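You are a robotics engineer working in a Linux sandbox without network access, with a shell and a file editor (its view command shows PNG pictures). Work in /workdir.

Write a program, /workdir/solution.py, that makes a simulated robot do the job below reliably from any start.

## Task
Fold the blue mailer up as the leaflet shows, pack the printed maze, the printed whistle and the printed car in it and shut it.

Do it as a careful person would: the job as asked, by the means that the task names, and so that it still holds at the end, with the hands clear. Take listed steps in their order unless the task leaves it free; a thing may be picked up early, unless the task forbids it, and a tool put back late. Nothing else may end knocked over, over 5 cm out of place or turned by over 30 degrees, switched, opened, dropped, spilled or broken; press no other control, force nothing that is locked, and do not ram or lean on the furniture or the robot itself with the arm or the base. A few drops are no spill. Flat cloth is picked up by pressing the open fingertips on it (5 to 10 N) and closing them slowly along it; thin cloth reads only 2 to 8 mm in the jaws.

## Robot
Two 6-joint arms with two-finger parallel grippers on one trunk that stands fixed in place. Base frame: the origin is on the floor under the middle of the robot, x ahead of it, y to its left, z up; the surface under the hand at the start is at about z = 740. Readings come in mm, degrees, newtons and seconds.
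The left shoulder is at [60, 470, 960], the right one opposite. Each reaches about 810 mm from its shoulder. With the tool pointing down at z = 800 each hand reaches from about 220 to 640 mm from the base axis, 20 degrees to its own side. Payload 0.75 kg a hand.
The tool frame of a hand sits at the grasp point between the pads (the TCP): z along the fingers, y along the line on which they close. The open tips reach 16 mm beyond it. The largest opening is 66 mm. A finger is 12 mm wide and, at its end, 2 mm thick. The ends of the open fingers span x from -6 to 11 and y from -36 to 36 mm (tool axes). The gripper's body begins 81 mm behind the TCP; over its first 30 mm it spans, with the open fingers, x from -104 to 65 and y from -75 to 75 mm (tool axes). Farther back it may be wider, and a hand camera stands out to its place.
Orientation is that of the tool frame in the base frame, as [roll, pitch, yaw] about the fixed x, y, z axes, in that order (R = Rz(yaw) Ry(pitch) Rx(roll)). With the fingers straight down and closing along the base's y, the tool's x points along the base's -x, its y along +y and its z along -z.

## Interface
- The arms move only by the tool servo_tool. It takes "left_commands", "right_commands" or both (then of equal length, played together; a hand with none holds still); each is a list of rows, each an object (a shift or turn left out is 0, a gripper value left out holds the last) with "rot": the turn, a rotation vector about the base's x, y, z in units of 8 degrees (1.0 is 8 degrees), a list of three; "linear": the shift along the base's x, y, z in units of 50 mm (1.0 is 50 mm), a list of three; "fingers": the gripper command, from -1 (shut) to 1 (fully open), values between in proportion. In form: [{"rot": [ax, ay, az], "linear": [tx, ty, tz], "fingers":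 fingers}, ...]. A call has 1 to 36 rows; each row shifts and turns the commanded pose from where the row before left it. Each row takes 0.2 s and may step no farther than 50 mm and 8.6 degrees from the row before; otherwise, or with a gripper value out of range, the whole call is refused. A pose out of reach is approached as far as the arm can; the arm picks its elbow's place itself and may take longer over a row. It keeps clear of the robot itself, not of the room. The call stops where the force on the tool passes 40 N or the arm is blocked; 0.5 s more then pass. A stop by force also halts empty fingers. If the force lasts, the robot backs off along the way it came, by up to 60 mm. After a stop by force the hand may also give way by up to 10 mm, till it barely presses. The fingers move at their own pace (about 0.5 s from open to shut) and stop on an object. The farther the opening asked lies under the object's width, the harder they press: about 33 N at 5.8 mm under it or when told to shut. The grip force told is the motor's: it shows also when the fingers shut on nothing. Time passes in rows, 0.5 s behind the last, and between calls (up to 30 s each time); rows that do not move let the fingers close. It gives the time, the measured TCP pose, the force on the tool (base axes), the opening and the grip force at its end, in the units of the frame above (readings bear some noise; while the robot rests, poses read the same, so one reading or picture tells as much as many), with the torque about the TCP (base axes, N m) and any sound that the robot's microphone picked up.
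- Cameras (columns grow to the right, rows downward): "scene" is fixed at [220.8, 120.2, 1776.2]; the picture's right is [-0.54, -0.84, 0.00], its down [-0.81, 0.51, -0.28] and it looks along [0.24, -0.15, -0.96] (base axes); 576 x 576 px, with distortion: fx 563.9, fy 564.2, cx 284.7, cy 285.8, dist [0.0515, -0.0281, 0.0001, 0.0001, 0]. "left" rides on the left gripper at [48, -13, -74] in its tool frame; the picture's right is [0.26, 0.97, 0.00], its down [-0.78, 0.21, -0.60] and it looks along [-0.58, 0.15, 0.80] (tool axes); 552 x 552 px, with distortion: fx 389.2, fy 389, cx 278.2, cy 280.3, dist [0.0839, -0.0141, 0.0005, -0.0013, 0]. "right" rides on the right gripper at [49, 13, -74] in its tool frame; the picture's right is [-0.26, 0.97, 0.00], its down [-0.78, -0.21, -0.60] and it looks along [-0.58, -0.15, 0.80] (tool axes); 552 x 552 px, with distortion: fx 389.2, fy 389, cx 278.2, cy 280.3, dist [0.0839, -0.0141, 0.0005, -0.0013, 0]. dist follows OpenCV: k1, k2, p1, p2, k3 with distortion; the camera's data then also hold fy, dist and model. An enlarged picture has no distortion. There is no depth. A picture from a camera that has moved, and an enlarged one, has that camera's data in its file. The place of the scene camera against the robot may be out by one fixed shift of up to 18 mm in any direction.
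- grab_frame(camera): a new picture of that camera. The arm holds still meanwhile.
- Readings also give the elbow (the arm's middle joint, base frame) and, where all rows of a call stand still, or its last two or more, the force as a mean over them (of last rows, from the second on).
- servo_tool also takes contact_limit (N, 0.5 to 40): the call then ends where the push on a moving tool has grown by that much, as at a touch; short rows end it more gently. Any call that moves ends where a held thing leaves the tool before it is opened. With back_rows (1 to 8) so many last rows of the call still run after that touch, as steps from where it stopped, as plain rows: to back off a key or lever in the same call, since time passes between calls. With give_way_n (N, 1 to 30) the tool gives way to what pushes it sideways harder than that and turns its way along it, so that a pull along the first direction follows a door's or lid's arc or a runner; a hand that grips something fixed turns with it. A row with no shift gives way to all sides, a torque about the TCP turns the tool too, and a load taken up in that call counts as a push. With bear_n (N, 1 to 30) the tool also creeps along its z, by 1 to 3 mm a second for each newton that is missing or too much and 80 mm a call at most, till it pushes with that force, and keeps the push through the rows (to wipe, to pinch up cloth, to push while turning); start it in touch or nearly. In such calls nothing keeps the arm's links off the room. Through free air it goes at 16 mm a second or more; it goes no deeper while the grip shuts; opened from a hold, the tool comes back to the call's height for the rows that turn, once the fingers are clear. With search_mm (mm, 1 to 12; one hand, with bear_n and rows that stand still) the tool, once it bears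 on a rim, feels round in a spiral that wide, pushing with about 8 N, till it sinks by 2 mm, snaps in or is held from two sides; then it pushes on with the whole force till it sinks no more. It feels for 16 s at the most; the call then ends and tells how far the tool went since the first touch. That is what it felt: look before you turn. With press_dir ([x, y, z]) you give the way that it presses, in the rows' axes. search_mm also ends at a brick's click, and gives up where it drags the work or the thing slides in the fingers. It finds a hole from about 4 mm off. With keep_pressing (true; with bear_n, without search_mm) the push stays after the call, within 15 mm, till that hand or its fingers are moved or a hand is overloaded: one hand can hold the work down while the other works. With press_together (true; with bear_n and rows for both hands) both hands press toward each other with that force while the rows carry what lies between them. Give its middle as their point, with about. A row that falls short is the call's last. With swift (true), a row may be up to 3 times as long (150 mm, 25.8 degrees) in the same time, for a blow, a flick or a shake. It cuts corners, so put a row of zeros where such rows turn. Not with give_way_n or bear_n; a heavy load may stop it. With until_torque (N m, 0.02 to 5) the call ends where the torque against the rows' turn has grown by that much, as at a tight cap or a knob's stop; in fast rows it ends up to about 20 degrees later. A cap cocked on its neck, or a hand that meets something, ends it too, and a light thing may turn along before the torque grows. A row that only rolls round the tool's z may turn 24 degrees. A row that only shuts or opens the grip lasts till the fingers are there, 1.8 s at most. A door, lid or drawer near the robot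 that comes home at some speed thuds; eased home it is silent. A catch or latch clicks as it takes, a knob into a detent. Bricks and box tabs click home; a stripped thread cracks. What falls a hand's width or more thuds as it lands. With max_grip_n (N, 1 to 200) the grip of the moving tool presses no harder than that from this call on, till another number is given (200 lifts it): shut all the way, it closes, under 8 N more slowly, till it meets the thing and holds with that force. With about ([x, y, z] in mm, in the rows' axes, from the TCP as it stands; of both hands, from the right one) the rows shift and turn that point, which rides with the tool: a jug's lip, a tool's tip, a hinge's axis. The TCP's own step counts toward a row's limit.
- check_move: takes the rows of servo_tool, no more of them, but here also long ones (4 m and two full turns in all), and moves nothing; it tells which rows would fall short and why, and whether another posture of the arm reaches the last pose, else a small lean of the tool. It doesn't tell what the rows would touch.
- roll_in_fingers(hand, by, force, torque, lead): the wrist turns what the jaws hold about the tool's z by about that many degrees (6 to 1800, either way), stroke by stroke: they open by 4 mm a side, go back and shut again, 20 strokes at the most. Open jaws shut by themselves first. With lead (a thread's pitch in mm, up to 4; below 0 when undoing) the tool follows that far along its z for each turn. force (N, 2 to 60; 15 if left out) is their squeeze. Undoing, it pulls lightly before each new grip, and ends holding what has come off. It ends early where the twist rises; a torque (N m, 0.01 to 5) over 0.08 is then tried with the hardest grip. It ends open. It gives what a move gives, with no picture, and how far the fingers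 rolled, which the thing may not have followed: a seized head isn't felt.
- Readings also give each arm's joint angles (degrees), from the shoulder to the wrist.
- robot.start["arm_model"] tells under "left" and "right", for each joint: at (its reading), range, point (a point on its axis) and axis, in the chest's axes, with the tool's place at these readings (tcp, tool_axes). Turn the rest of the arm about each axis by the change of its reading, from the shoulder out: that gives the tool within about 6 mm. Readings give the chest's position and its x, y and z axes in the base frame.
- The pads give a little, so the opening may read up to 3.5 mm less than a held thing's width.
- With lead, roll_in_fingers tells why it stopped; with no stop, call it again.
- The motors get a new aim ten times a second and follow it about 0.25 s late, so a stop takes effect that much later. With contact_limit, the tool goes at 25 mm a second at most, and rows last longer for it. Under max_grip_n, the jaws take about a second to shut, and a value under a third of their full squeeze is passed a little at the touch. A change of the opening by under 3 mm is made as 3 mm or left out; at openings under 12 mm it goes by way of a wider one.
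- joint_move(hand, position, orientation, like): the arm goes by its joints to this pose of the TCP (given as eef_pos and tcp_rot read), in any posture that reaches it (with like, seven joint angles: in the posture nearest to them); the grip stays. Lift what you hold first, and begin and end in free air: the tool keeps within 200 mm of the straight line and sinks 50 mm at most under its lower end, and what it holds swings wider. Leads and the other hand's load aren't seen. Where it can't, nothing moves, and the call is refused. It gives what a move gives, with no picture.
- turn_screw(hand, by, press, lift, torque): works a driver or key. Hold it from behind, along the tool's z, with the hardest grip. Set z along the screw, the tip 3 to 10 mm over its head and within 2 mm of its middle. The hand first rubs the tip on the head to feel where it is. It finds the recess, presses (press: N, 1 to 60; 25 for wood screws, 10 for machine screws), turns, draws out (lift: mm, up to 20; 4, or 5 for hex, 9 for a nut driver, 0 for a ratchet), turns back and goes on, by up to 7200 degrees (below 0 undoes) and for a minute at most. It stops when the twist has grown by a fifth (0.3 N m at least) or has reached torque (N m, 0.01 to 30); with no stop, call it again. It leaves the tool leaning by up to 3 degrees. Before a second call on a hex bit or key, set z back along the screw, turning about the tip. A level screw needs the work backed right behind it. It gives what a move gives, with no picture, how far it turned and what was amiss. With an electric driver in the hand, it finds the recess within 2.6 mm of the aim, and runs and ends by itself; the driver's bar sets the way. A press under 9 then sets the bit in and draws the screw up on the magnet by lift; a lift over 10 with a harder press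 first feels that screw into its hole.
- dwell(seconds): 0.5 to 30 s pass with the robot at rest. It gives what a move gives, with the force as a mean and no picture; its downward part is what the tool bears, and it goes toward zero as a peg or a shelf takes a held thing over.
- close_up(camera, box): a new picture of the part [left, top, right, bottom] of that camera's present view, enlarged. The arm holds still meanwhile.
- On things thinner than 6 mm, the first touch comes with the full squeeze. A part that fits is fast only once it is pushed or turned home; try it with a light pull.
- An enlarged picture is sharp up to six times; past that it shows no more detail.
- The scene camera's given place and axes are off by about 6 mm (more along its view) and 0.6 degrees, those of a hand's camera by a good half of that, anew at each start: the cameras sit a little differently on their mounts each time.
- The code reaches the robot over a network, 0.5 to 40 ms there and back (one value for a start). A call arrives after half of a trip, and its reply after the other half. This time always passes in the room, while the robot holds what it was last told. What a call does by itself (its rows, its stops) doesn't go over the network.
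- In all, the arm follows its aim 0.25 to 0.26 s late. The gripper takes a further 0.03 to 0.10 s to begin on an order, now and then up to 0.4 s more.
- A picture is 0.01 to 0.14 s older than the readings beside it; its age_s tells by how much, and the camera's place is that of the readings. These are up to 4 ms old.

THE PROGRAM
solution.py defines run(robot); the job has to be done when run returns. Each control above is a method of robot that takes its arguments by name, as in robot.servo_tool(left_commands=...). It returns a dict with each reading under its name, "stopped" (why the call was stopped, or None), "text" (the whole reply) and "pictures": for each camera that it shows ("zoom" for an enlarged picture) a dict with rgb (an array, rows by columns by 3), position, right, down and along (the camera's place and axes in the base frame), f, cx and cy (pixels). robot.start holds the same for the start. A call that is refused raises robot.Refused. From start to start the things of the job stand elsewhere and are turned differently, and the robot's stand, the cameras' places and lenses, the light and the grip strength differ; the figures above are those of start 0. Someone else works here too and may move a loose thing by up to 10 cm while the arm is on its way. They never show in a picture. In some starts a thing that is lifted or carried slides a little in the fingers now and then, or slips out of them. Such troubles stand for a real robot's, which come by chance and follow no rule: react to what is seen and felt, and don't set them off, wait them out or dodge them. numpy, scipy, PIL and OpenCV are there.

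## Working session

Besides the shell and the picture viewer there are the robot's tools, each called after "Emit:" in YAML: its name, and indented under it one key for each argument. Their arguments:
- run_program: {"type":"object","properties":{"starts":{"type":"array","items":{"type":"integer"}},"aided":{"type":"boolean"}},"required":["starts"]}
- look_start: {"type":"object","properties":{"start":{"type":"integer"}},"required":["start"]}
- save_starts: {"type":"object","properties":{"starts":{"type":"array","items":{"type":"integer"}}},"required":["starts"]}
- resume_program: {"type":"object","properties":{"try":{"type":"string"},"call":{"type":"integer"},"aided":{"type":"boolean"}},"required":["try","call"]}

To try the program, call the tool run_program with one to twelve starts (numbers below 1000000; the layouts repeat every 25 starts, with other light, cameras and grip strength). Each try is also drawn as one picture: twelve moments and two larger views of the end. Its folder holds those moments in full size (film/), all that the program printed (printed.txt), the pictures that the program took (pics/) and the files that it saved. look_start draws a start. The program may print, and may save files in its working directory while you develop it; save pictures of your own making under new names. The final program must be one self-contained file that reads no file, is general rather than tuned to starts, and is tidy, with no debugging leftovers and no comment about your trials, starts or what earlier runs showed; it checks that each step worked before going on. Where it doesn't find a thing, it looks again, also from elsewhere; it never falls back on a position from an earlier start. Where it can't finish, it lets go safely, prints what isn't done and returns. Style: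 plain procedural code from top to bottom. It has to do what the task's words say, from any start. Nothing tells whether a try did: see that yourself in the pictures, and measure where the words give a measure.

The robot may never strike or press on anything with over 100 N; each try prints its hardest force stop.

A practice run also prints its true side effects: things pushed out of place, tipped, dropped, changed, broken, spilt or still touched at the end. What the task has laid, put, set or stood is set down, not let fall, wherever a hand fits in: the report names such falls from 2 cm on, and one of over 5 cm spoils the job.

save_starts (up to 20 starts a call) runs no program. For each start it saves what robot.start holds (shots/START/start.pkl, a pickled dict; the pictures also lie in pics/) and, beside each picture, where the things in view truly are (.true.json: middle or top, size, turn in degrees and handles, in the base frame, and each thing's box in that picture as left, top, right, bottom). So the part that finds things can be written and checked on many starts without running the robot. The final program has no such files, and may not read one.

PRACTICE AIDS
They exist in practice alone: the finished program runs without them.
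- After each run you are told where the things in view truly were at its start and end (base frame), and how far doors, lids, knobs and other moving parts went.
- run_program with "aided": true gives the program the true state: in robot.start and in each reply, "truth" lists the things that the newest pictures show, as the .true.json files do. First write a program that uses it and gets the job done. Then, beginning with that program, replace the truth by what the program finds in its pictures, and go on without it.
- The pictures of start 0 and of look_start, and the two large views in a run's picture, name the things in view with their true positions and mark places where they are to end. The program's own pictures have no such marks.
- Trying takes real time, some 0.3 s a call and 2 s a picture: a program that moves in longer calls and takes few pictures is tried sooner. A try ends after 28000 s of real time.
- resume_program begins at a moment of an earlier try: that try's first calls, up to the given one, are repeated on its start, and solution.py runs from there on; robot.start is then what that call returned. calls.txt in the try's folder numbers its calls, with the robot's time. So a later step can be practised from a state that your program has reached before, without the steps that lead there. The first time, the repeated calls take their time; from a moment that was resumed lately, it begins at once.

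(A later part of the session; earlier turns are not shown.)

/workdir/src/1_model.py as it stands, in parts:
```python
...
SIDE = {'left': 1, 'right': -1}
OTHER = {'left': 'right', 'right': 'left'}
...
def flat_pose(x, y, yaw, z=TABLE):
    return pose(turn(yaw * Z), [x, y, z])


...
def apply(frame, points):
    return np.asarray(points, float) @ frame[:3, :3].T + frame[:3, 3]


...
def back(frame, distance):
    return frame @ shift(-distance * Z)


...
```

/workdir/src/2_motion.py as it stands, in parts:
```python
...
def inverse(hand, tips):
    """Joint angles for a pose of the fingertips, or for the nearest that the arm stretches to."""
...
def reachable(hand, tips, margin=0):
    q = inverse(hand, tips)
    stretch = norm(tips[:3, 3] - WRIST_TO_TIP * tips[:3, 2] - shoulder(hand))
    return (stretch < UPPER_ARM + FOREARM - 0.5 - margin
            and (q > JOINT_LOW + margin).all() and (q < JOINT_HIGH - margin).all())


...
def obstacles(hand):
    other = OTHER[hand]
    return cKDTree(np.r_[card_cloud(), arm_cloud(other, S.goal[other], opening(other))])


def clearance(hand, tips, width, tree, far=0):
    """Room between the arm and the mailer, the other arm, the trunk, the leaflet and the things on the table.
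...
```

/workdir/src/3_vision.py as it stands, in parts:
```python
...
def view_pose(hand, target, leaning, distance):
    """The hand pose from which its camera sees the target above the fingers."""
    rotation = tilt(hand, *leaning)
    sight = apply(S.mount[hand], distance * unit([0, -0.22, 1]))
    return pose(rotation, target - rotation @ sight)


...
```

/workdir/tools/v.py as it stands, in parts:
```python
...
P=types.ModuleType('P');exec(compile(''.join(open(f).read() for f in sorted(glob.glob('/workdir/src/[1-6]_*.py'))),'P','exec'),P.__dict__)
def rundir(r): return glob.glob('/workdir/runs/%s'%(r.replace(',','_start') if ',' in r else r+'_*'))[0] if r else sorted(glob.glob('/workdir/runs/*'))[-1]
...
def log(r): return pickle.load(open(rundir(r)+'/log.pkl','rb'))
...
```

```bash
cd /workdir; cat > /tmp/cv.py <<'E'
import sys;sys.path.insert(0,'/workdir/tools')
from v import *
S=P.S
n,st,tr=pickle.load(open(rundir('080,13')+'/snaps.pkl','rb'))[1]
vars(S).update(st)
def ok(hand,leaning,distance):
    middle, tree = P.apply(S.box, 50 * P.U), P.obstacles(hand)
    for aside, ahead in sorted(((aside, ahead) for aside in range(40, 200, 20) for ahead in (0, 40, 80)), key=sum):
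        tips = P.view_pose(hand, middle + [ahead, aside * P.SIDE[hand], 0], leaning, distance)
        if P.reachable(hand, tips, 8) and P.clearance(hand, tips, P.OPEN, tree) >= 40: return (aside,ahead,tuple(P.inverse(hand,tips).round().astype(int).tolist()))
for box in ((328,-47,34),(240,-200,-35),(360,-190,0)):
    S.box=P.flat_pose(*box);print(box)
    for v in P.CALIBRATION_VIEWS+[((50,0,90),260),((55,10,110),280),((45,15,70),280),((35,10,20),280),((40,5,-20),280),((35,15,10),260),((55,0,140),280)]:
        print('  ',v,ok('left',*v),ok('right',*v))
E
python3 /tmp/cv.py
```

```text
(328, -47, 34)
   ((0, 0, 180), 330) (40, 0, (64, 35, 57, 0, 88, 64)) (40, 0, (62, 26, 70, 0, 84, 62))
   ((25, -15, 235), 250) (40, 0, (37, 28, 94, 34, 60, -36)) (40, 0, (32, 23, 100, 34, 61, -41))
   ((45, 5, 170), 240) (40, 0, (43, 17, 126, 91, 27, -29)) (40, 0, (38, 13, 133, 90, 31, -33))
   ((15, 15, 120), 330) (40, 0, (67, 21, 82, -9, 57, 131)) (40, 0, (66, 14, 92, -9, 55, 130))
   ((65, 0, 90), 250) None None
   ((30, 30, 45), 330) (40, 0, (59, 1, 119, -28, 20, -143)) (160, 0, (36, -23, 142, 18, 20, 156))
   ((50, 15, 0), 250) None (40, 0, (25, 20, 130, 103, 38, 112))
   ((10, 20, -10), 240) (40, 0, (57, 24, 95, -17, 43, -102)) (40, 0, (55, 18, 103, -16, 41, -105))
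   ((50, 0, 90), 260) (40, 0, (33, 22, 111, 74, 42, 67)) (40, 0, (28, 17, 117, 72, 45, 63))
   ((55, 10, 110), 280) (40, 0, (37, 12, 131, 104, 36, 15)) (40, 0, (30, 7, 137, 99, 40, 15))
   ((45, 15, 70), 280) (40, 0, (41, 11, 122, 80, 22, 81)) (40, 0, (36, 5, 128, 79, 26, 78))
   ((35, 10, 20), 280) (40, 0, (37, 17, 108, 42, 32, 165)) (40, 0, (32, 13, 113, 45, 34, 159))
   ((40, 5, -20), 280) (160, 0, (10, 16, 122, 59, 46, 165)) (120, 0, (9, 15, 122, 58, 47, 166))
   ((35, 15, 10), 260) (60, 0, (38, 14, 118, 54, 21, 162)) (40, 0, (35, 11, 121, 54, 23, 159))
   ((55, 0, 140), 280) (40, 0, (32, 15, 127, 89, 44, -1)) (40, 0, (25, 11, 132, 85, 48, -3))
(240, -200, -35)
   ((0, 0, 180), 330) (180, 0, (76, 46, 36, 0, 97, 76)) (40, 0, (58, -16, 125, 0, 72, 58))
   ((25, -15, 235), 250) (40, 0, (61, 47, 59, 29, 62, -5)) (40, 0, (3, 0, 135, 29, 62, -70))
   ((45, 5, 170), 240) (40, 80, (62, 40, 83, 48, 20, 32)) (40, 80, (-8, 4, 147, 63, 53, -48))
   ((15, 15, 120), 330) (120, 0, (81, 47, 38, -13, 78, 142)) (40, 0, (64, -29, 138, -9, 51, 129))
   ((65, 0, 90), 250) None None
   ((30, 30, 45), 330) (40, 0, (81, 31, 75, -35, 44, -125)) (40, 0, (20, -56, 158, 25, 41, 142))
   ((50, 15, 0), 250) None (40, 80, (-17, 17, 135, 70, 57, 107))
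   ((10, 20, -10), 240) (80, 80, (67, 58, 32, -15, 73, -101)) (40, 0, (40, -19, 148, -10, 30, -122))
   ((50, 0, 90), 260) (40, 0, (61, 36, 85, 61, 25, 101)) (40, 0, (-10, 0, 144, 57, 64, 41))
   ((55, 10, 110), 280) (100, 80, (55, 25, 107, 105, 21, 29)) (40, 80, (-18, 3, 144, 64, 66, 7))
   ((45, 15, 70), 280) None (40, 40, (-9, -12, 149, 63, 55, 58))
   ((35, 10, 20), 280) (40, 40, (59, 39, 70, 15, 36, -150)) (40, 0, (-3, -11, 143, 48, 51, 124))
   ((40, 5, -20), 280) (40, 0, (58, 33, 92, 43, 24, -138)) (40, 0, (-17, 4, 140, 50, 57, 148))
   ((35, 15, 10), 260) (40, 80, (59, 42, 70, 9, 31, -137)) (40, 80, (-3, 1, 136, 56, 44, 125))
   ((55, 0, 140), 280) (40, 40, (60, 31, 97, 89, 24, 23)) (40, 40, (-21, 3, 145, 54, 71, -18))
(360, -190, 0)
   ((0, 0, 180), 330) None (40, 0, (44, 4, 102, 0, 74, 44))
   ((25, -15, 235), 250) (60, 0, (47, 55, 43, 29, 75, -14)) (40, 0, (8, 20, 106, 29, 69, -61))
   ((45, 5, 170), 240) (40, 0, (55, 39, 85, 55, 25, 20)) (40, 0, (2, 10, 137, 67, 50, -41))
   ((15, 15, 120), 330) (120, 0, (67, 46, 40, -8, 75, 128)) (40, 0, (45, -7, 119, 0, 47, 105))
   ((65, 0, 90), 250) None None
   ((30, 30, 45), 330) (40, 0, (65, 31, 75, -23, 36, -146)) (40, 0, (18, -20, 140, 41, 28, 121))
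   ((50, 15, 0), 250) None (40, 0, (-8, 22, 126, 74, 54, 114))
   ((10, 20, -10), 240) (80, 0, (61, 53, 43, -14, 66, -105)) (40, 0, (30, 4, 123, -3, 31, -138))
   ((50, 0, 90), 260) (40, 0, (46, 44, 69, 55, 40, 101)) (40, 0, (0, 17, 117, 59, 64, 53))
   ((55, 10, 110), 280) (40, 0, (51, 32, 95, 88, 23, 45)) (40, 0, (-7, 8, 135, 70, 61, 12))
   ((45, 15, 70), 280) (40, 0, (53, 35, 81, 37, 22, 134)) (40, 0, (2, 3, 131, 66, 49, 64))
   ((35, 10, 20), 280) (40, 0, (49, 44, 62, 21, 43, -162)) (40, 0, (4, 10, 116, 47, 50, 134))
   ((40, 5, -20), 280) (40, 0, (43, 42, 75, 42, 38, -145)) (40, 0, (-5, 20, 113, 50, 57, 162))
   ((35, 15, 10), 260) (40, 0, (52, 41, 71, 17, 32, -150)) (40, 0, (5, 8, 125, 56, 41, 133))
   ((55, 0, 140), 280) (40, 0, (48, 34, 91, 78, 34, 26)) (40, 0, (-8, 13, 129, 61, 68, -8))
```

```bash
cd /workdir; cat tools/lg.py; python3 tools/ev.py 080 2>&1 | cut -c1-420 | head -40
```

```text
"""lg.py RUN a b names...: truth angles, forces and tracking per call"""
from v import *
r,a,b=sys.argv[1],int(sys.argv[2]),int(sys.argv[3]);inv=np.linalg.inv
for l in log(r):
    if a<=l['n']<=b and l['name']!='grab_frame':
        A={short(k):v for k,v in l['A'].items()};s='%d %s %s r%d'%(l['n'],l['by'][:11],''.join(h[0] for h in l['hands']),l['rows'])
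        if l['B'] is not None: s+=' B%.0f,%.0f,%.1f'%(*l['B'][:2,3],P.bearing(l['B'][:2,0]))
        for h in (l['hands'] or []):
            if l['by']=='fly': continue
            T=inv(l['box'])@l['true'][h];G=inv(l['box'])@l['goal'][h];s+=' %s%s d%s F%s w%.0f'%(h[0],T[:3,3].round().astype(int),(T-G)[:3,3],np.round(l['read'][h+'_ft_force']).astype(int),l['read'][h+'_width'])
        print(s,*['%s=%.0f'%(k,A[k]) for k in sys.argv[4:]])
080_start13 == step 13 call 668 t 1595 real 935 ['misfit 0.27'] | drag x3, pry_front x3, recover x2, straighten back x1, straighten front x1, flatten_wing right x1
     223 STOP  stopped in row 4 (left hand): the force on the tool passed its limit pry
     SETBACK 223 pry_front stopped in row 4 (left hand): the force on the tool passed its limit at 40 N (the readin
     251 STOP  stopped in row 4 (left hand): the force on the tool passed its limit pry
     SETBACK 251 pry_front stopped in row 4 (left hand): the force on the tool passed its limit at 40 N (the readin
     425 slip roll_side
     427 slip roll_side
     497 slip roll_side
     close: fold_wing:r.cube/wingR=-1 fold_wing:l.cube/wingL=-1 close_lid:r.rail/tuck=-1
080_start14 == step 13 call 645 t 1527 real 908 ['misfit 0.38'] | drag x3, straighten back x1, straighten front x1, recover x1, flatten_wing right x1, pull x2
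     381 slip roll_side
     383 slip pinch_side
     386 STOP  stopped in row 11 (right hand): the force on the tool passed its limipinch_side
     SETBACK 386 roll_side stopped in row 11 (right hand): the force on the tool passed its limit at 47 N (the read
     474 slip roll_side
     close: fold_wing:r.cube/wingR=-1 fold_wing:l.cube/wingL=-1 close_lid:r.rail/tuck=-1
080_start15 == step 8 call 312 t 774 real 481 ['misfit 0.39'] | drag x2, straighten back x1, straighten front x1, roll_side left x7, recover x2
     382 slip pinch_side
     385 STOP  stopped in row 10 (right hand): the force on the tool passed its limipinch_side
     SETBACK 385 roll_side stopped in row 10 (right hand): the force on the tool passed its limit at 45 N (the read
     475 STOP  stopped in row 11 (right hand): the force on the tool passed its limipinch_side
     SETBACK 475 roll_side stopped in row 11 (right hand): the force on the tool passed its limit at 45 N (the read
     GIVEUP the tabs of the left side did not click home
     close: 
080_start16 == step 13 call 596 t 1448 real 854 ['misfit 0.31'] | drag x2, straighten back x1, straighten front x1, flatten_wing right x1
     357 slip roll_side
     359 slip roll_side
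     close: fold_wing:r.cube/wingR=-1 fold_wing:l.cube/wingL=-1 close_lid:r.rail/tuck=-1
080_start17 == step 13 call 653 t 1536 real 927 ['misfit 0.34'] | drag x3, straighten back x1, straighten front x1, latch_side left x1, flatten_wing right x1, latch_side right x1, recover x1, pull x2
     380 slip roll_side
     382 slip roll_side
     482 STOP  stopped in row 6 (left hand): the force on the tool passed its limit fly
     SETBACK 482 look stopped in row 6 (left hand): the force on the tool passed its limit at 40 N (the readings ar
     640 slip press_lid
     close: fold_wing:r.cube/wingR=-1 fold_wing:l.cube/wingL=-1 close_lid:r.rail/tuck=-1
080_start18 == step 0 call 2 t 3 real 1 [] | 
     GIVEUP the arms could not be calibrated
     close: 
080_start19 == step 8 call 332 t 824 real 505 ['misfit 0.39'] | drag x3, straighten back x1, straighten front x1, roll_side left x7, recover x3
     380 slip roll_side
```

```bash
cd /workdir; cat > tools/hf.py <<'E'
"""hf.py RUN a b hand: one hand's force, offset from goal and joints per call"""
from v import *
r,a,b,h=sys.argv[1],int(sys.argv[2]),int(sys.argv[3]),sys.argv[4];inv=np.linalg.inv
for l in log(r):
    if a<=l['n']<=b and l['name']!='grab_frame' and l['by']!='fly':
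        T=inv(l['box'])@l['true'][h];C=inv(l['box'])@P.back(l['cmd'][h],-16);F=np.array(l['read'][h+'_ft_force']);o=P.OTHER[h]
        print(l['n'],l['by'][:10],''.join(x[0] for x in l['hands']),T[:3,3],'cmd',C[:3,3],'F',F.round().astype(int),'|%.0f|'%np.linalg.norm(F),'q',np.round(l['read'][h+'_joint angles'])[[0,1,3,4,5,6]].astype(int),'other F',np.round(l['read'][o+'_ft_force']).astype(int))
E
python3 tools/hf.py 080,13 205 226 left; python3 tools/hf.py 080,14 360 387 right
```

```text
205 retreat l [  1.1 201.7  85.5] cmd [  5.3 201.3 115. ] F [ 0  1 -5] |5| q [42 29 92 17 50 36] other F [-6 -4 -1]
208 hold l [-0.4 20.7 82.9] cmd [ 4.8 23.1 98.7] F [-7 11  1] |13| q [  53   46   66   25   41 -119] other F [5 3 0]
209 bear_down l [-1.5 20.2 15. ] cmd [ 7.7 20.5 29.9] F [-7 10  3] |12| q [  53   53   67   29   34 -124] other F [ 5  2 -1]
210 bear_down l [-1.7 20.2  3.7] cmd [ 8.  20.4 19.9] F [-6  9  4] |11| q [  53   55   67   30   33 -125] other F [ 6  3 -2]
211 bear_down l [-1.8 20.2  3.2] cmd [ 0.2 31.1 -4.1] F [-1  1 12] |12| q [  53   55   67   30   33 -126] other F [ 5  4 -1]
212 bear_down l [-1.4 20.4  2.9] cmd [ -4.7  38.  -19.3] F [-3  3 18] |19| q [  53   55   67   30   33 -126] other F [ 5  2 -1]
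213 bear_down l [-1.5 20.5  2.8] cmd [-10.6  46.2 -35.1] F [ 2 -6 24] |25| q [  53   55   67   30   33 -126] other F [ 4  2 -1]
219 pry r [-1.4 20.4  2.7] cmd [-10.5  46.  -35.1] F [ 1 -3 25] |25| q [  53   55   67   30   33 -126] other F [1 2 4]
220 pry r [-1.4 20.5  2.7] cmd [-10.5  46.  -35.1] F [ 2 -4 24] |25| q [  53   55   67   30   33 -126] other F [-2 -4 12]
221 pry r [-1.4 20.5  2.7] cmd [-10.5  46.  -35.1] F [ 2 -6 24] |25| q [  53   55   67   30   33 -126] other F [-4 -3 16]
222 pry lr [-1.9 21.   2.6] cmd [-29.6  39.6 -38.7] F [ 9 -1 25] |27| q [  53   55   67   30   33 -126] other F [-20 -11  13]
223 pry r [-2.3 19.4  5.9] cmd [-29.6  39.6 -38.7] F [-2  3  1] |4| q [  53   54   66   30   33 -126] other F [0 0 1]
224 retreat r [-2.2 19.4  5.8] cmd [ 6.8 19.9 28.2] F [-2  2  2] |3| q [  53   54   66   30   33 -126] other F [ 0 -2 -6]
226 jump  [-2.1 19.5  5.6] cmd [ 6.8 19.9 28.2] F [-2  2  0] |2| q [  53   54   66   30   33 -126] other F [-3 -2  0]
363 lift_side l [-64.6 -46.7   3.5] cmd [-74.6 -61.6 -14.1] F [ 0  1 27] |27| q [ 43  32 106  18  42 109] other F [-4  1  4]
364 lift_side l [-64.6 -46.8   3.5] cmd [-74.6 -61.6 -14.1] F [ 0  1 28] |28| q [ 43  32 106  18  42 109] other F [-6  8  3]
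365 lift_side l [-64.6 -46.8   3.5] cmd [-74.6 -61.6 -14.1] F [ 0  0 27] |27| q [ 43  32 106  18  42 109] other F [-1  3 -6]
366 lift_side l [-64.6 -46.9   3.5] cmd [-74.6 -61.6 -14.1] F [ 1  2 28] |28| q [ 43  32 106  18  42 109] other F [-7 10  3]
367 lift_side  [-64.7 -47.    3.5] cmd [-74.6 -61.6 -14.1] F [ 1  0 28] |28| q [ 43  32 106  18  42 109] other F [-2  4  1]
368 lift_side l [-64.7 -46.9   3.5] cmd [-74.6 -61.6 -14.1] F [ 1  1 28] |28| q [ 43  32 106  18  42 109] other F [ 1 -3  3]
369 lift_side l [-64.7 -47.    3.5] cmd [-74.6 -61.6 -14.1] F [ 0  1 28] |28| q [ 43  32 106  18  42 109] other F [ 7 -7 -4]
376 roll_side l [-63.1 -45.    3.5] cmd [-73.1 -59.6 -14.1] F [-1  0 28] |28| q [ 43  32 106  18  42 109] other F [ 1 -2  4]
377 roll_side l [-63.1 -45.    3.5] cmd [-73.1 -59.6 -14.1] F [ 0  0 27] |27| q [ 43  32 106  18  42 109] other F [-9 16  2]
378 roll_side l [-63.1 -45.    3.5] cmd [-73.1 -59.6 -14.1] F [ 1  1 28] |28| q [ 43  32 106  18  42 109] other F [-9 16  2]
379 roll_side l [-63.1 -45.    3.5] cmd [-73.1 -59.6 -14.1] F [ 0  0 28] |28| q [ 43  32 106  18  42 109] other F [ 3 -5  4]
380 roll_side l [-63.1 -45.1   3.5] cmd [-73.1 -59.6 -14.1] F [ 0  0 28] |29| q [ 43  32 106  18  42 109] other F [  8 -12   2]
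381 roll_side l [-63.1 -45.1   3.9] cmd [-73.1 -59.6 -14.1] F [-2 -2  4] |5| q [ 43  32 106  18  42 109] other F [-5  9 -1]
382 roll_side lr [-63.1 -45.2   3.6] cmd [-73.1 -59.6 -14.1] F [-2 -1 27] |27| q [ 43  32 106  17  42 109] other F [-5  7 -3]
383 pinch_side l [-63.1 -45.2   3.7] cmd [-73.1 -59.6 -14.1] F [-3 -1  5] |6| q [ 43  32 105  17  42 109] other F [-3  4 -1]
384 pinch_side lr [-62.9 -45.3   3.6] cmd [-73.1 -59.6 -14.1] F [-5 -3 30] |30| q [ 43  32 105  17  42 109] other F [-10  16   5]
385 pinch_side l [-62.7 -45.2   3.5] cmd [-73.1 -59.6 -14.1] F [-5 -4 32] |33| q [ 43  32 105  17  42 109] other F [-6 11  4]
386 pinch_side l [-63.4 -44.6   4.3] cmd [-73.1 -59.6 -14.1] F [-4 -3  6] |7| q [ 43  32 105  17  42 109] other F [ 0  0 -1]
387 release l [-63.4 -44.5   4.4] cmd [-59.5 -43.9  16.3] F [-1 -2  0] |2| q [ 43  32 105  17  42 109] other F [ 4 -7 -4]
```

```bash
cd /workdir; cat tools/roll.py; python3 tools/lg.py 080,15 325 386 outerL topL innerL | grep -v " fly " | cut -c1-170; python3 tools/lg.py 080,16 325 368 outerL topL innerL | grep -v " fly " | cut -c1-170
```

```text
"""roll.py RUNS: one line per roll_side: pinch results and seat forces"""
from v import *
for d in sorted(sum((glob.glob('/workdir/runs/%s*'%a) for a in sys.argv[1:]),[])):
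    L=pickle.load(open(d+'/log.pkl','rb'));T=open(d+'/out.txt').read().splitlines()
    acts=[(int(x.split()[0]),x.split()[1:]) for x in T if x[:1].isdigit()]+[(9999,['end'])];heard={int(x.split()[0]):x.count('click') for x in T if ' heard ' in x}
    for (n,w),(m,_) in zip(acts,acts[1:]):
        if w[0] not in('roll_side','latch_side'): continue
        h=w[1];k=h[0].upper();s=''
        Q=[l for l in L if n<l['n']<=m]
        for l,nx in zip(Q,Q[1:]+[dict(by='')]):
            A={short(a):b for a,b in l['A'].items()};st='%.0f/%.0f/%.0f'%(A['outer'+k],A['top'+k],A['inner'+k])
            if l['by']=='pinch_side' and l['rows']==2: s+=' P[%s w%.0f F%.0f]'%(st,l['read'][h+'_width'],l['read'][h+'_ft_force'][2])
            if l['by']=='seat_tabs' and l['rows']!=3 and nx['by']=='seat_tabs': s+=' S[%s F%.0f]'%(st,l['read'][h+'_ft_force'][2])
            if heard.get(l['n']): s+=' click%d'%heard[l['n']]
        print(d[-7:],n,w[0][:5],k,s,'end',st)
325 straighten l r7 B399,-98,0.9 l[-95  73 101] d[2.2 0.5 0.7] F[  4 -10  -2] w0 outerL=0 topL=1 innerL=0
331 pry l r4 B399,-98,0.9 l[-18 205  13] d[-0.4  1.2  0.2] F[ 1 -1  2] w66 outerL=0 topL=1 innerL=0
332 pry l r3 B399,-98,0.9 l[-20 205   3] d[-1.8  1.8 -1.4] F[-1  2  4] w66 outerL=0 topL=1 innerL=0
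333 pry l r2 B399,-98,0.9 l[-20 205   3] d[-1.7  1.8 -1.7] F[ 3 -2 13] w66 outerL=0 topL=1 innerL=0
334 pry lr r7 B399,-98,0.9 l[-18 198   3] d[-0.5  3.  -0.2] F[-12  26  10] w66 r[-66 -47   4] d[-2.4 -1.7 -0.3] F[-3 -8 25] w66 outerL=0 topL=1 innerL=0
335 pry l r14 B399,-99,0.6 l[-20 173  48] d[-1.7 -5.4  1. ] F[ 4  3 -4] w66 outerL=0 topL=13 innerL=37
336 pry  r0 B399,-99,0.6 outerL=1 topL=14 innerL=40
337 pry lr r1 B399,-99,0.6 l[-17 183  49] d[ 0.8  1.8 -0.4] F[ 8 -8 -5] w66 r[-65 -47   4] d[-2.  -1.9 -0.3] F[ 0  0 29] w65 outerL=6 topL=6 innerL=28
338 pry l r7 B399,-99,0.6 l[-18 202  95] d[ 0.4  0.4 -1.5] F[ 5 -6 -4] w66 outerL=0 topL=0 innerL=19
344 lift_side l r4 B399,-99,0.6 l[ -8 230  40] d[1.8 0.4 0.5] F[-6  2  4] w66 outerL=0 topL=0 innerL=19
345 lift_side l r28 B399,-99,0.6 l[ -7 136  42] d[ 2.9  3.5 -3.3] F[-6  7  3] w66 outerL=17 topL=2 innerL=20
346 lift_side l r9 B399,-99,0.5 l[ -8 104  73] d[ 2.5 -1.5  1.6] F[ 0  0 -8] w66 outerL=57 topL=1 innerL=19
347 lift_side l r8 B399,-99,0.6 l[-8 70 82] d[ 2.1 -0.7  2.7] F[-9 13  5] w66 outerL=90 topL=1 innerL=19
348 lift_side  r0 B399,-99,0.4 outerL=90 topL=1 innerL=19
349 lift_side l r8 B399,-99,0.4 l[ -7 112  68] d[2.8 1.  1.1] F[ 0 -1  3] w66 outerL=51 topL=1 innerL=19
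350 lift_side l r6 B399,-99,0.4 l[ -7 180 127] d[2.7 1.1 0.6] F[ 7 -6 -4] w66 outerL=51 topL=1 innerL=19
357 roll_side l r4 B399,-99,0.4 l[-19 225  83] d[2.1 1.1 0.1] F[ 1 -2  4] w66 outerL=51 topL=1 innerL=19
358 roll_side l r33 B399,-99,0.4 l[-5 74 67] d[ 4.6 -1.2  4.5] F[-9 15  2] w66 outerL=90 topL=41 innerL=49
359 roll_side l r4 B399,-99,0.4 l[-6 68 56] d[ 4.4 -1.7  5.7] F[-8 12  4] w56 outerL=90 topL=48 innerL=54
360 roll_side l r3 B400,-100,0.0 l[-6 72 41] d[3.6 0.5 2. ] F[ 3 -4  5] w50 outerL=90 topL=61 innerL=60
361 roll_side l r3 B400,-100,0.0 l[-6 75 35] d[ 4.1 -0.5  5.6] F[ 4 -4  3] w42 outerL=90 topL=67 innerL=65
362 roll_side l r3 B400,-100,-0.0 l[-5 79 32] d[ 5.3 -1.4  8.9] F[ 10 -12   0] w32 outerL=90 topL=73 innerL=72
363 pinch_side l r2 B400,-100,-0.0 l[-3 80 22] d[6.7 0.2 6.9] F[-7 14  6] w30 outerL=90 topL=82 innerL=72
364 pinch_side l r3 B400,-100,-0.0 l[-4 84 20] d[6.3 0.4 4.7] F[-8 16  4] w21 outerL=90 topL=87 innerL=78
365 pinch_side l r11 B398,-99,1.3 l[-8 91 26] d[ 2.   1.4 -7.9] F[  2  -3 -15] w9 outerL=90 topL=70 innerL=110
366 pinch_side l r2 B398,-99,1.6 l[-9 92 28] d[ 1.   1.5 -6.2] F[ -1   3 -15] w9 outerL=90 topL=70 innerL=110
367 seat_tabs l r3 B398,-99,1.4 l[-8 91 26] d[ 1.9  1.3 -1.5] F[ 10 -11 -10] w8 outerL=90 topL=70 innerL=110
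368 seat_tabs l r4 B398,-99,1.4 l[-8 92 24] d[1.7 1.5 6.7] F[-10  17  21] w8 outerL=90 topL=71 innerL=109
369 seat_tabs l r3 B398,-99,1.4 l[-12  96   3] d[ -1.5   5.8 -13.5] F[-5  8 -1] w33 outerL=90 topL=69 innerL=109
370 seat_tabs l r8 B398,-99,1.3 l[ -8  89 129] d[ 1.6 -1.1  2.4] F[-10  16  -2] w33 outerL=90 topL=69 innerL=109
376 roll_side l r8 B398,-99,1.4 l[  6 118  55] d[ 3.1 -3.5  6.1] F[-7  9  7] w54 outerL=54 topL=50 innerL=69
377 roll_side l r10 B398,-99,1.4 l[-6 70 53] d[4.2 0.3 2.6] F[-9 14  1] w54 outerL=89 topL=44 innerL=65
378 roll_side l r1 B398,-99,1.4 l[-6 70 53] d[4.1 0.4 2.5] F[1 1 4] w54 outerL=88 topL=44 innerL=65
379 roll_side l r3 B398,-99,1.4 l[-7 72 41] d[2.8 0.5 1.8] F[ 1 -1  4] w50 outerL=88 topL=51 innerL=72
380 roll_side l r3 B399,-100,0.4 l[-4 76 34] d[5.8 0.5 4. ] F[ 4 -4  2] w42 outerL=86 topL=57 innerL=80
381 roll_side l r3 B399,-100,0.5 l[-5 79 29] d[ 5.2 -0.8  5.8] F[ 10 -13   0] w32 outerL=88 topL=63 innerL=86
382 pinch_side l r2 B399,-100,0.6 l[-6 81 20] d[4.  1.2 5.2] F[  9 -13  -2] w29 outerL=88 topL=66 innerL=91
383 pinch_side lr r1 B399,-100,0.5 l[-7 80 23] d[3.3 0.3 7.9] F[-10  15   1] w30 r[-65 -48   4] d[-1.6 -3.4 -0.3] F[-3 -2 31] w65 outerL=88 topL=64 innerL=91
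384 pinch_side l r3 B399,-100,0.4 l[-6 87 22] d[3.7 3.5 6.9] F[-10  20   5] w13 outerL=90 topL=70 innerL=105
385 pinch_side l r11 B399,-99,1.5 l[-9 91 24] d[  1.1   0.7 -10.4] F[ 3 -3  0] w9 outerL=90 topL=69 innerL=111
386 release l r3 B399,-97,1.6 l[-8 87 28] d[ 0.8 -4.1  4.1] F[ 1  0 -6] w29 outerL=88 topL=64 innerL=94
328 pry l r4 B401,-97,2.2 l[-18 204  13] d[0.3 0.6 0.3] F[ 1 -1  2] w66 outerL=0 topL=1 innerL=0
329 pry l r3 B401,-97,2.2 l[-18 204   5] d[-0.   0.5  0.3] F[2 0 6] w66 outerL=0 topL=1 innerL=0
330 pry l r2 B401,-97,2.2 l[-18 204   5] d[0.  0.8 0.2] F[ 1  0 12] w66 outerL=0 topL=1 innerL=0
331 pry lr r7 B401,-97,2.2 l[-19 198   4] d[-0.9  3.  -0.4] F[-12  25  10] w66 r[-63 -45   4] d[-0.4 -1.5 -0.6] F[ 3 -6 24] w66 outerL=0 topL=1 innerL=0
332 pry l r14 B401,-98,1.9 l[-21 171  52] d[-3.3 -7.5  3.2] F[-1  4 -4] w66 outerL=1 topL=14 innerL=38
333 pry  r0 B401,-98,1.9 outerL=6 topL=12 innerL=36
334 pry lr r1 B401,-98,1.8 l[-17 182  53] d[0.7 1.3 2.3] F[ 7 -7 -4] w66 r[-63 -45   4] d[-0.2 -1.9 -0.7] F[ 2  1 29] w65 outerL=8 topL=6 innerL=25
335 pry l r7 B401,-98,1.8 l[-17 201 100] d[ 0.9 -0.1  2.1] F[ 8 -6 -3] w66 outerL=0 topL=0 innerL=16
341 lift_side l r4 B401,-98,1.8 l[ -9 229  39] d[ 0.5 -0.3  0.3] F[-6  3  4] w66 outerL=0 topL=0 innerL=16
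342 lift_side l r28 B401,-98,1.8 l[ -9 134  42] d[ 0.7  1.7 -3. ] F[-6  8  2] w66 outerL=17 topL=2 innerL=17
343 lift_side l r9 B401,-98,1.9 l[-10 103  73] d[ 0.3 -2.1  2.4] F[ 0  2 -7] w66 outerL=58 topL=1 innerL=17
344 lift_side l r8 B401,-98,1.9 l[-10  69  81] d[-0.2 -1.2  1.4] F[-10  13   4] w66 outerL=90 topL=1 innerL=17
345 lift_side  r0 B401,-98,1.8 outerL=90 topL=1 innerL=17
346 lift_side l r8 B401,-98,1.7 l[ -9 111  68] d[ 1.1 -0.7  1. ] F[ 2 -3  2] w66 outerL=51 topL=1 innerL=16
347 lift_side l r6 B401,-99,1.7 l[ -9 178 129] d[ 0.8 -0.6  2.6] F[ 7 -6 -4] w66 outerL=51 topL=1 innerL=16
353 roll_side l r4 B401,-99,1.7 l[-20 224  83] d[0.5 0.3 0.5] F[ 1 -2  3] w66 outerL=51 topL=1 innerL=16
354 roll_side l r33 B401,-99,1.8 l[-8 75 65] d[2.5 0.2 3.1] F[-10  15   2] w66 outerL=90 topL=53 innerL=39
355 roll_side l r4 B401,-99,1.8 l[-8 68 54] d[ 2.3 -1.8  3.6] F[-9 13  3] w56 outerL=90 topL=67 innerL=38
356 roll_side l r3 B401,-99,1.6 l[-8 70 43] d[ 1.5 -1.2  3.9] F[ 4 -4  6] w50 outerL=90 topL=81 innerL=38
357 roll_side l r3 B402,-99,1.5 l[-8 75 32] d[2.4 0.2 2.3] F[-5  9  0] w43 outerL=90 topL=98 innerL=36
358 roll_side lr r1 B402,-99,1.5 l[-8 75 30] d[ 2.1 -0.3  0.3] F[  9 -13   2] w43 r[-63 -45   4] d[-0.3 -3.  -0.5] F[ 1 -2 28] w66 outerL=89 topL=98 innerL=38
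359 roll_side l r3 B402,-99,1.4 l[-8 79 28] d[ 2.  -1.1  5.5] F[-6  9 -2] w31 outerL=90 topL=99 innerL=49
360 roll_side lr r1 B402,-99,1.5 l[-8 79 28] d[ 1.9 -1.   5.3] F[ 10 -12  -2] w31 r[-63 -45   4] d[-0.2 -2.9 -0.5] F[-1 -2 28] w66 outerL=90 topL=99 innerL=49
361 pinch_side l r2 B402,-99,1.5 l[-7 80 20] d[3.2 0.  5. ] F[-4  8  5] w30 outerL=90 topL=99 innerL=55
362 pinch_side l r3 B402,-99,1.5 l[-7 82 19] d[ 3.2 -1.8  4.3] F[ 1 -1  7] w26 outerL=90 topL=99 innerL=60
363 pinch_side l r11 B400,-97,2.8 l[-11  91  30] d[-0.9  1.4 -4.3] F[ 7 -9 -5] w9 outerL=90 topL=74 innerL=106
364 pinch_side l r2 B400,-98,2.6 l[-10  91  30] d[-0.5  1.3 -4.3] F[  9 -13  -4] w9 outerL=90 topL=74 innerL=106
365 seat_tabs l r3 B400,-98,2.6 l[-10  91  30] d[0.  1.4 0. ] F[ 3 -1 -5] w8 outerL=90 topL=74 innerL=106
366 seat_tabs l r5 B400,-98,2.5 l[-9 91 27] d[ 1.1  1.  10.3] F[ 2 -2 30] w9 outerL=90 topL=81 innerL=99
367 seat_tabs l r3 B400,-98,2.4 l[-13  95   5] d[ -2.6   4.7 -11.8] F[-8 12 -1] w32 outerL=90 topL=82 innerL=98
368 seat_tabs l r8 B400,-98,2.5 l[-10  89 127] d[ 0.5 -0.8 -0.4] F[-12  17  -2] w32 outerL=90 topL=82 innerL=98
```

```bash
cd /workdir; python3 tools/roll.py 076 077 080 | cut -c1-200; python3 tools/lg.py 080,15 357 370 front back earFL earBL topL innerL | grep -v " fly " | sed 's/ B[0-9].*w[0-9]* front/ front/'; python3 tools/lg.py 080,19 375 390 front back earFL earBL topL innerL | grep -v " fly " | sed 's/ B[0-9].*w[0-9]* front/ front/'
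```

```text
_start0 386 roll_ L  P[90/99/54 w29 F7] P[90/70/105 w12 F-10] S[90/81/100 F26] click2 end 90/81/98
_start0 455 roll_ R  P[89/98/60 w29 F3] P[90/70/110 w9 F-14] S[90/81/99 F27] click2 end 90/81/98
_start1 407 roll_ L  P[90/99/57 w30 F7] P[90/71/109 w9 F-11] S[90/80/100 F25] click2 end 90/80/99
_start1 477 roll_ R  P[90/99/58 w29 F3] P[90/70/110 w9 F-13] S[90/80/100 F24] click2 end 90/80/99
_start2 345 roll_ L  P[90/99/58 w29 F-0] P[90/70/110 w9 F-15] S[90/72/108 F25] end 90/79/101
_start2 367 latch L  click2 end 90/82/97
_start2 421 roll_ R  P[90/100/58 w30 F4] P[90/71/109 w9 F-14] S[90/81/100 F31] click2 end 90/81/98
_start4 362 roll_ L  P[90/99/58 w31 F3] P[90/70/110 w8 F-14] S[90/81/99 F23] click2 end 90/81/98
_start4 428 roll_ R  P[90/99/57 w30 F4] P[90/73/107 w9 F-14] S[90/80/100 F26] click2 end 90/81/98
start10 374 roll_ L  P[90/99/58 w31 F3] P[90/71/109 w9 F-13] S[90/80/100 F25] click2 end 90/80/99
start10 440 roll_ R  P[90/99/58 w30 F4] P[90/70/110 w9 F-14] S[90/81/100 F28] click2 end 90/81/98
start12 375 roll_ L  P[90/99/56 w30 F-0] P[90/70/110 w9 F-16] S[90/81/100 F26] click2 end 90/81/98
start12 444 roll_ R  P[90/99/58 w30 F4] P[90/70/110 w9 F-14] S[90/80/100 F30] click2 end 90/80/99
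_start5 348 roll_ L  P[90/99/58 w31 F2] P[90/70/110 w9 F-14] end 90/70/110
_start6 386 roll_ L  P[90/100/57 w29 F4] P[90/70/108 w10 F-8] S[90/81/99 F22] click2 end 90/81/98
_start6 456 roll_ R  P[90/99/58 w30 F3] P[90/74/106 w9 F-12] S[90/81/99 F23] click2 end 90/81/98
_start7 363 roll_ L  P[90/100/55 w29 F4] P[90/71/109 w9 F-13] S[90/81/100 F26] click2 end 90/81/98
_start7 429 roll_ R  P[90/99/58 w30 F4] P[90/70/110 w9 F-13] S[90/81/99 F26] click2 end 90/81/98
_start8 362 roll_ L  P[89/98/58 w31 F4] P[90/70/110 w9 F-14] S[90/81/100 F26] click2 end 90/80/99
_start8 443 roll_ R  P[90/99/58 w30 F5] P[90/70/110 w9 F-14] S[90/80/100 F29] click2 end 90/80/99
_start9 352 roll_ L  P[90/99/54 w30 F0] P[89/75/96 w14 F-10] P[90/70/110 w9 F-17] S[90/76/104 F22] end 90/78/101
_start9 378 latch L  click2 end 90/81/99
_start9 432 roll_ R  P[89/98/61 w30 F3] P[90/70/110 w9 F-17] S[90/81/99 F26] click2 end 90/81/98
start13 419 roll_ L  P[90/99/56 w30 F3] P[90/71/109 w9 F-14] S[90/80/101 F27] click2 end 90/80/99
start13 490 roll_ R  P[90/99/59 w29 F5] P[90/73/107 w9 F-15] S[90/81/100 F30] click2 end 90/81/98
start14 374 roll_ L  P[90/99/58 w29 F-1] end 90/70/110
start14 467 roll_ R  P[90/99/59 w28 F6] P[90/70/110 w9 F-15] S[90/81/99 F29] click2 end 90/81/98
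start15 355 roll_ L  P[90/82/72 w30 F6] P[90/70/110 w9 F-15] S[90/71/109 F21] end 52/44/65
start15 374 roll_ L  P[88/66/91 w29 F-2] end 90/69/111
start15 396 roll_ L  P[88/65/91 w30 F4] P[90/69/111 w9 F-17] S[90/69/111 F19] end 52/44/66
start15 427 roll_ L  P[90/65/91 w30 F4] P[90/68/112 w9 F-16] end 52/44/67
start15 446 roll_ L  P[88/64/92 w30 F4] P[90/68/112 w9 F-16] S[90/69/111 F18] end 52/44/67
start15 465 roll_ L  P[88/64/91 w32 F4] end 90/68/112
start15 497 roll_ L  P[90/64/91 w31 F5] P[90/69/111 w9 F-16] S[90/70/110 F22] end 52/44/67
start16 351 roll_ L  P[90/99/55 w30 F5] P[90/74/106 w9 F-4] S[90/81/99 F30] click2 end 90/82/98
start16 421 roll_ R  P[90/99/58 w30 F4] P[90/70/110 w9 F-17] click2 end 90/81/99
start17 374 roll_ L  P[89/98/59 w30 F3] P[90/71/110 w9 F-15] S[90/70/110 F25] end 90/77/102
start17 396 latch L  click2 end 90/81/98
start17 455 roll_ R  P[90/99/58 w30 F4] P[90/70/110 w9 F-16] end 90/80/99
start17 474 latch R  click2 end 90/87/92
start19 374 roll_ L  P[90/49/109 w29 F4] P[90/59/120 w9 F-19] S[90/60/120 F10] end 52/32/70
start19 396 roll_ L  P[89/47/109 w30 F4] end 90/58/121
start19 417 roll_ L  P[89/48/112 w29 F4] P[90/59/120 w9 F-17] S[90/60/120 F8] end 52/34/73
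start19 448 roll_ L  end 90/44/104
start19 476 roll_ L  P[88/47/109 w30 F4] P[90/59/120 w9 F-17] S[90/60/120 F18] end 52/34/73
start19 506 roll_ L  P[90/47/110 w30 F4] P[90/59/120 w9 F-17] S[90/60/120 F22] end 52/34/74
start19 525 roll_ L  P[89/47/110 w30 F2] end 90/59/120
start20 370 roll_ L  P[90/99/57 w31 F4] P[90/71/109 w9 F-13] end 90/69/109
start20 389 latch L  end 90/69/109
start20 400 latch L  S[90/80/100 F29] click2 end 90/93/86
start20 496 roll_ R  P[90/99/60 w29 F9] P[90/71/109 w9 F-12] S[90/78/103 F34] end 90/79/100
start20 517 latch R  click2 end 90/81/99
start21 416 roll_ L  P[90/99/54 w31 F6] P[90/70/110 w9 F-14] S[90/81/100 F23] click2 end 90/81/98
start21 482 roll_ R  P[90/99/58 w30 F5] P[90/71/109 w9 F-10] click2 end 90/80/99
start22 398 roll_ L  P[90/99/58 w28 F6] P[90/71/109 w9 F-11] S[90/76/104 F29] end 90/78/101
start22 417 latch L  click2 end 90/80/99
start22 487 roll_ R  P[90/99/56 w31 F5] P[90/70/110 w9 F-14] S[90/79/101 F30] click2 end 90/80/99
start23 412 roll_ L  P[89/98/60 w29 F2] P[90/70/110 w9 F-15] S[90/81/100 F22] click2 end 90/81/98
start23 482 roll_ R  P[90/99/58 w31 F4] P[90/70/110 w9 F-15] S[90/81/100 F25] click2 end 90/81/98
start24 359 roll_ L  P[90/99/57 w29 F6] P[90/70/106 w11 F-6] S[90/80/100 F24] click2 end 90/81/99
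start24 428 roll_ R  P[90/99/58 w30 F3] P[90/70/110 w9 F-13] S[90/81/99 F27] click2 end 90/81/98
357 roll_side l r4 front=89 back=87 earFL=89 earBL=92 topL=1 innerL=19
358 roll_side l r33 front=89 back=87 earFL=90 earBL=92 topL=41 innerL=49
359 roll_side l r4 front=89 back=87 earFL=90 earBL=92 topL=48 innerL=54
360 roll_side l r3 front=89 back=87 earFL=91 earBL=92 topL=61 innerL=60
361 roll_side l r3 front=89 back=87 earFL=91 earBL=92 topL=67 innerL=65
362 roll_side l r3 front=89 back=87 earFL=91 earBL=92 topL=73 innerL=72
363 pinch_side l r2 front=89 back=87 earFL=90 earBL=92 topL=82 innerL=72
364 pinch_side l r3 front=89 back=87 earFL=90 earBL=91 topL=87 innerL=78
365 pinch_side l r11 front=89 back=87 earFL=90 earBL=90 topL=70 innerL=110
366 pinch_side l r2 front=89 back=87 earFL=90 earBL=90 topL=70 innerL=110
367 seat_tabs l r3 front=89 back=87 earFL=90 earBL=90 topL=70 innerL=110
368 seat_tabs l r4 front=89 back=87 earFL=90 earBL=90 topL=71 innerL=109
369 seat_tabs l r3 front=89 back=87 earFL=90 earBL=90 topL=69 innerL=109
370 seat_tabs l r8 front=89 back=87 earFL=90 earBL=90 topL=69 innerL=109
376 roll_side l r4 front=89 back=87 earFL=90 earBL=90 topL=1 innerL=20
377 roll_side l r33 front=89 back=87 earFL=90 earBL=90 topL=38 innerL=56
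378 roll_side l r4 front=89 back=87 earFL=90 earBL=90 topL=45 innerL=58
379 roll_side l r3 front=89 back=87 earFL=92 earBL=91 topL=51 innerL=70
380 roll_side l r3 front=89 back=87 earFL=92 earBL=91 topL=52 innerL=84
381 roll_side lr r1 front=89 back=87 earFL=90 earBL=90 topL=51 innerL=88
382 roll_side l r3 front=89 back=87 earFL=90 earBL=90 topL=51 innerL=98
383 roll_side lr r1 front=89 back=87 earFL=90 earBL=90 topL=51 innerL=98
384 pinch_side l r2 front=89 back=87 earFL=90 earBL=90 topL=49 innerL=109
385 pinch_side l r3 front=89 back=87 earFL=90 earBL=90 topL=50 innerL=124
386 pinch_side l r11 front=89 back=87 earFL=90 earBL=90 topL=59 innerL=121
387 pinch_side l r2 front=89 back=87 earFL=90 earBL=90 topL=59 innerL=120
388 seat_tabs l r3 front=89 back=87 earFL=90 earBL=90 topL=59 innerL=120
389 seat_tabs l r1 front=89 back=87 earFL=90 earBL=90 topL=60 innerL=120
390 seat_tabs l r3 front=89 back=87 earFL=90 earBL=90 topL=51 innerL=114
```

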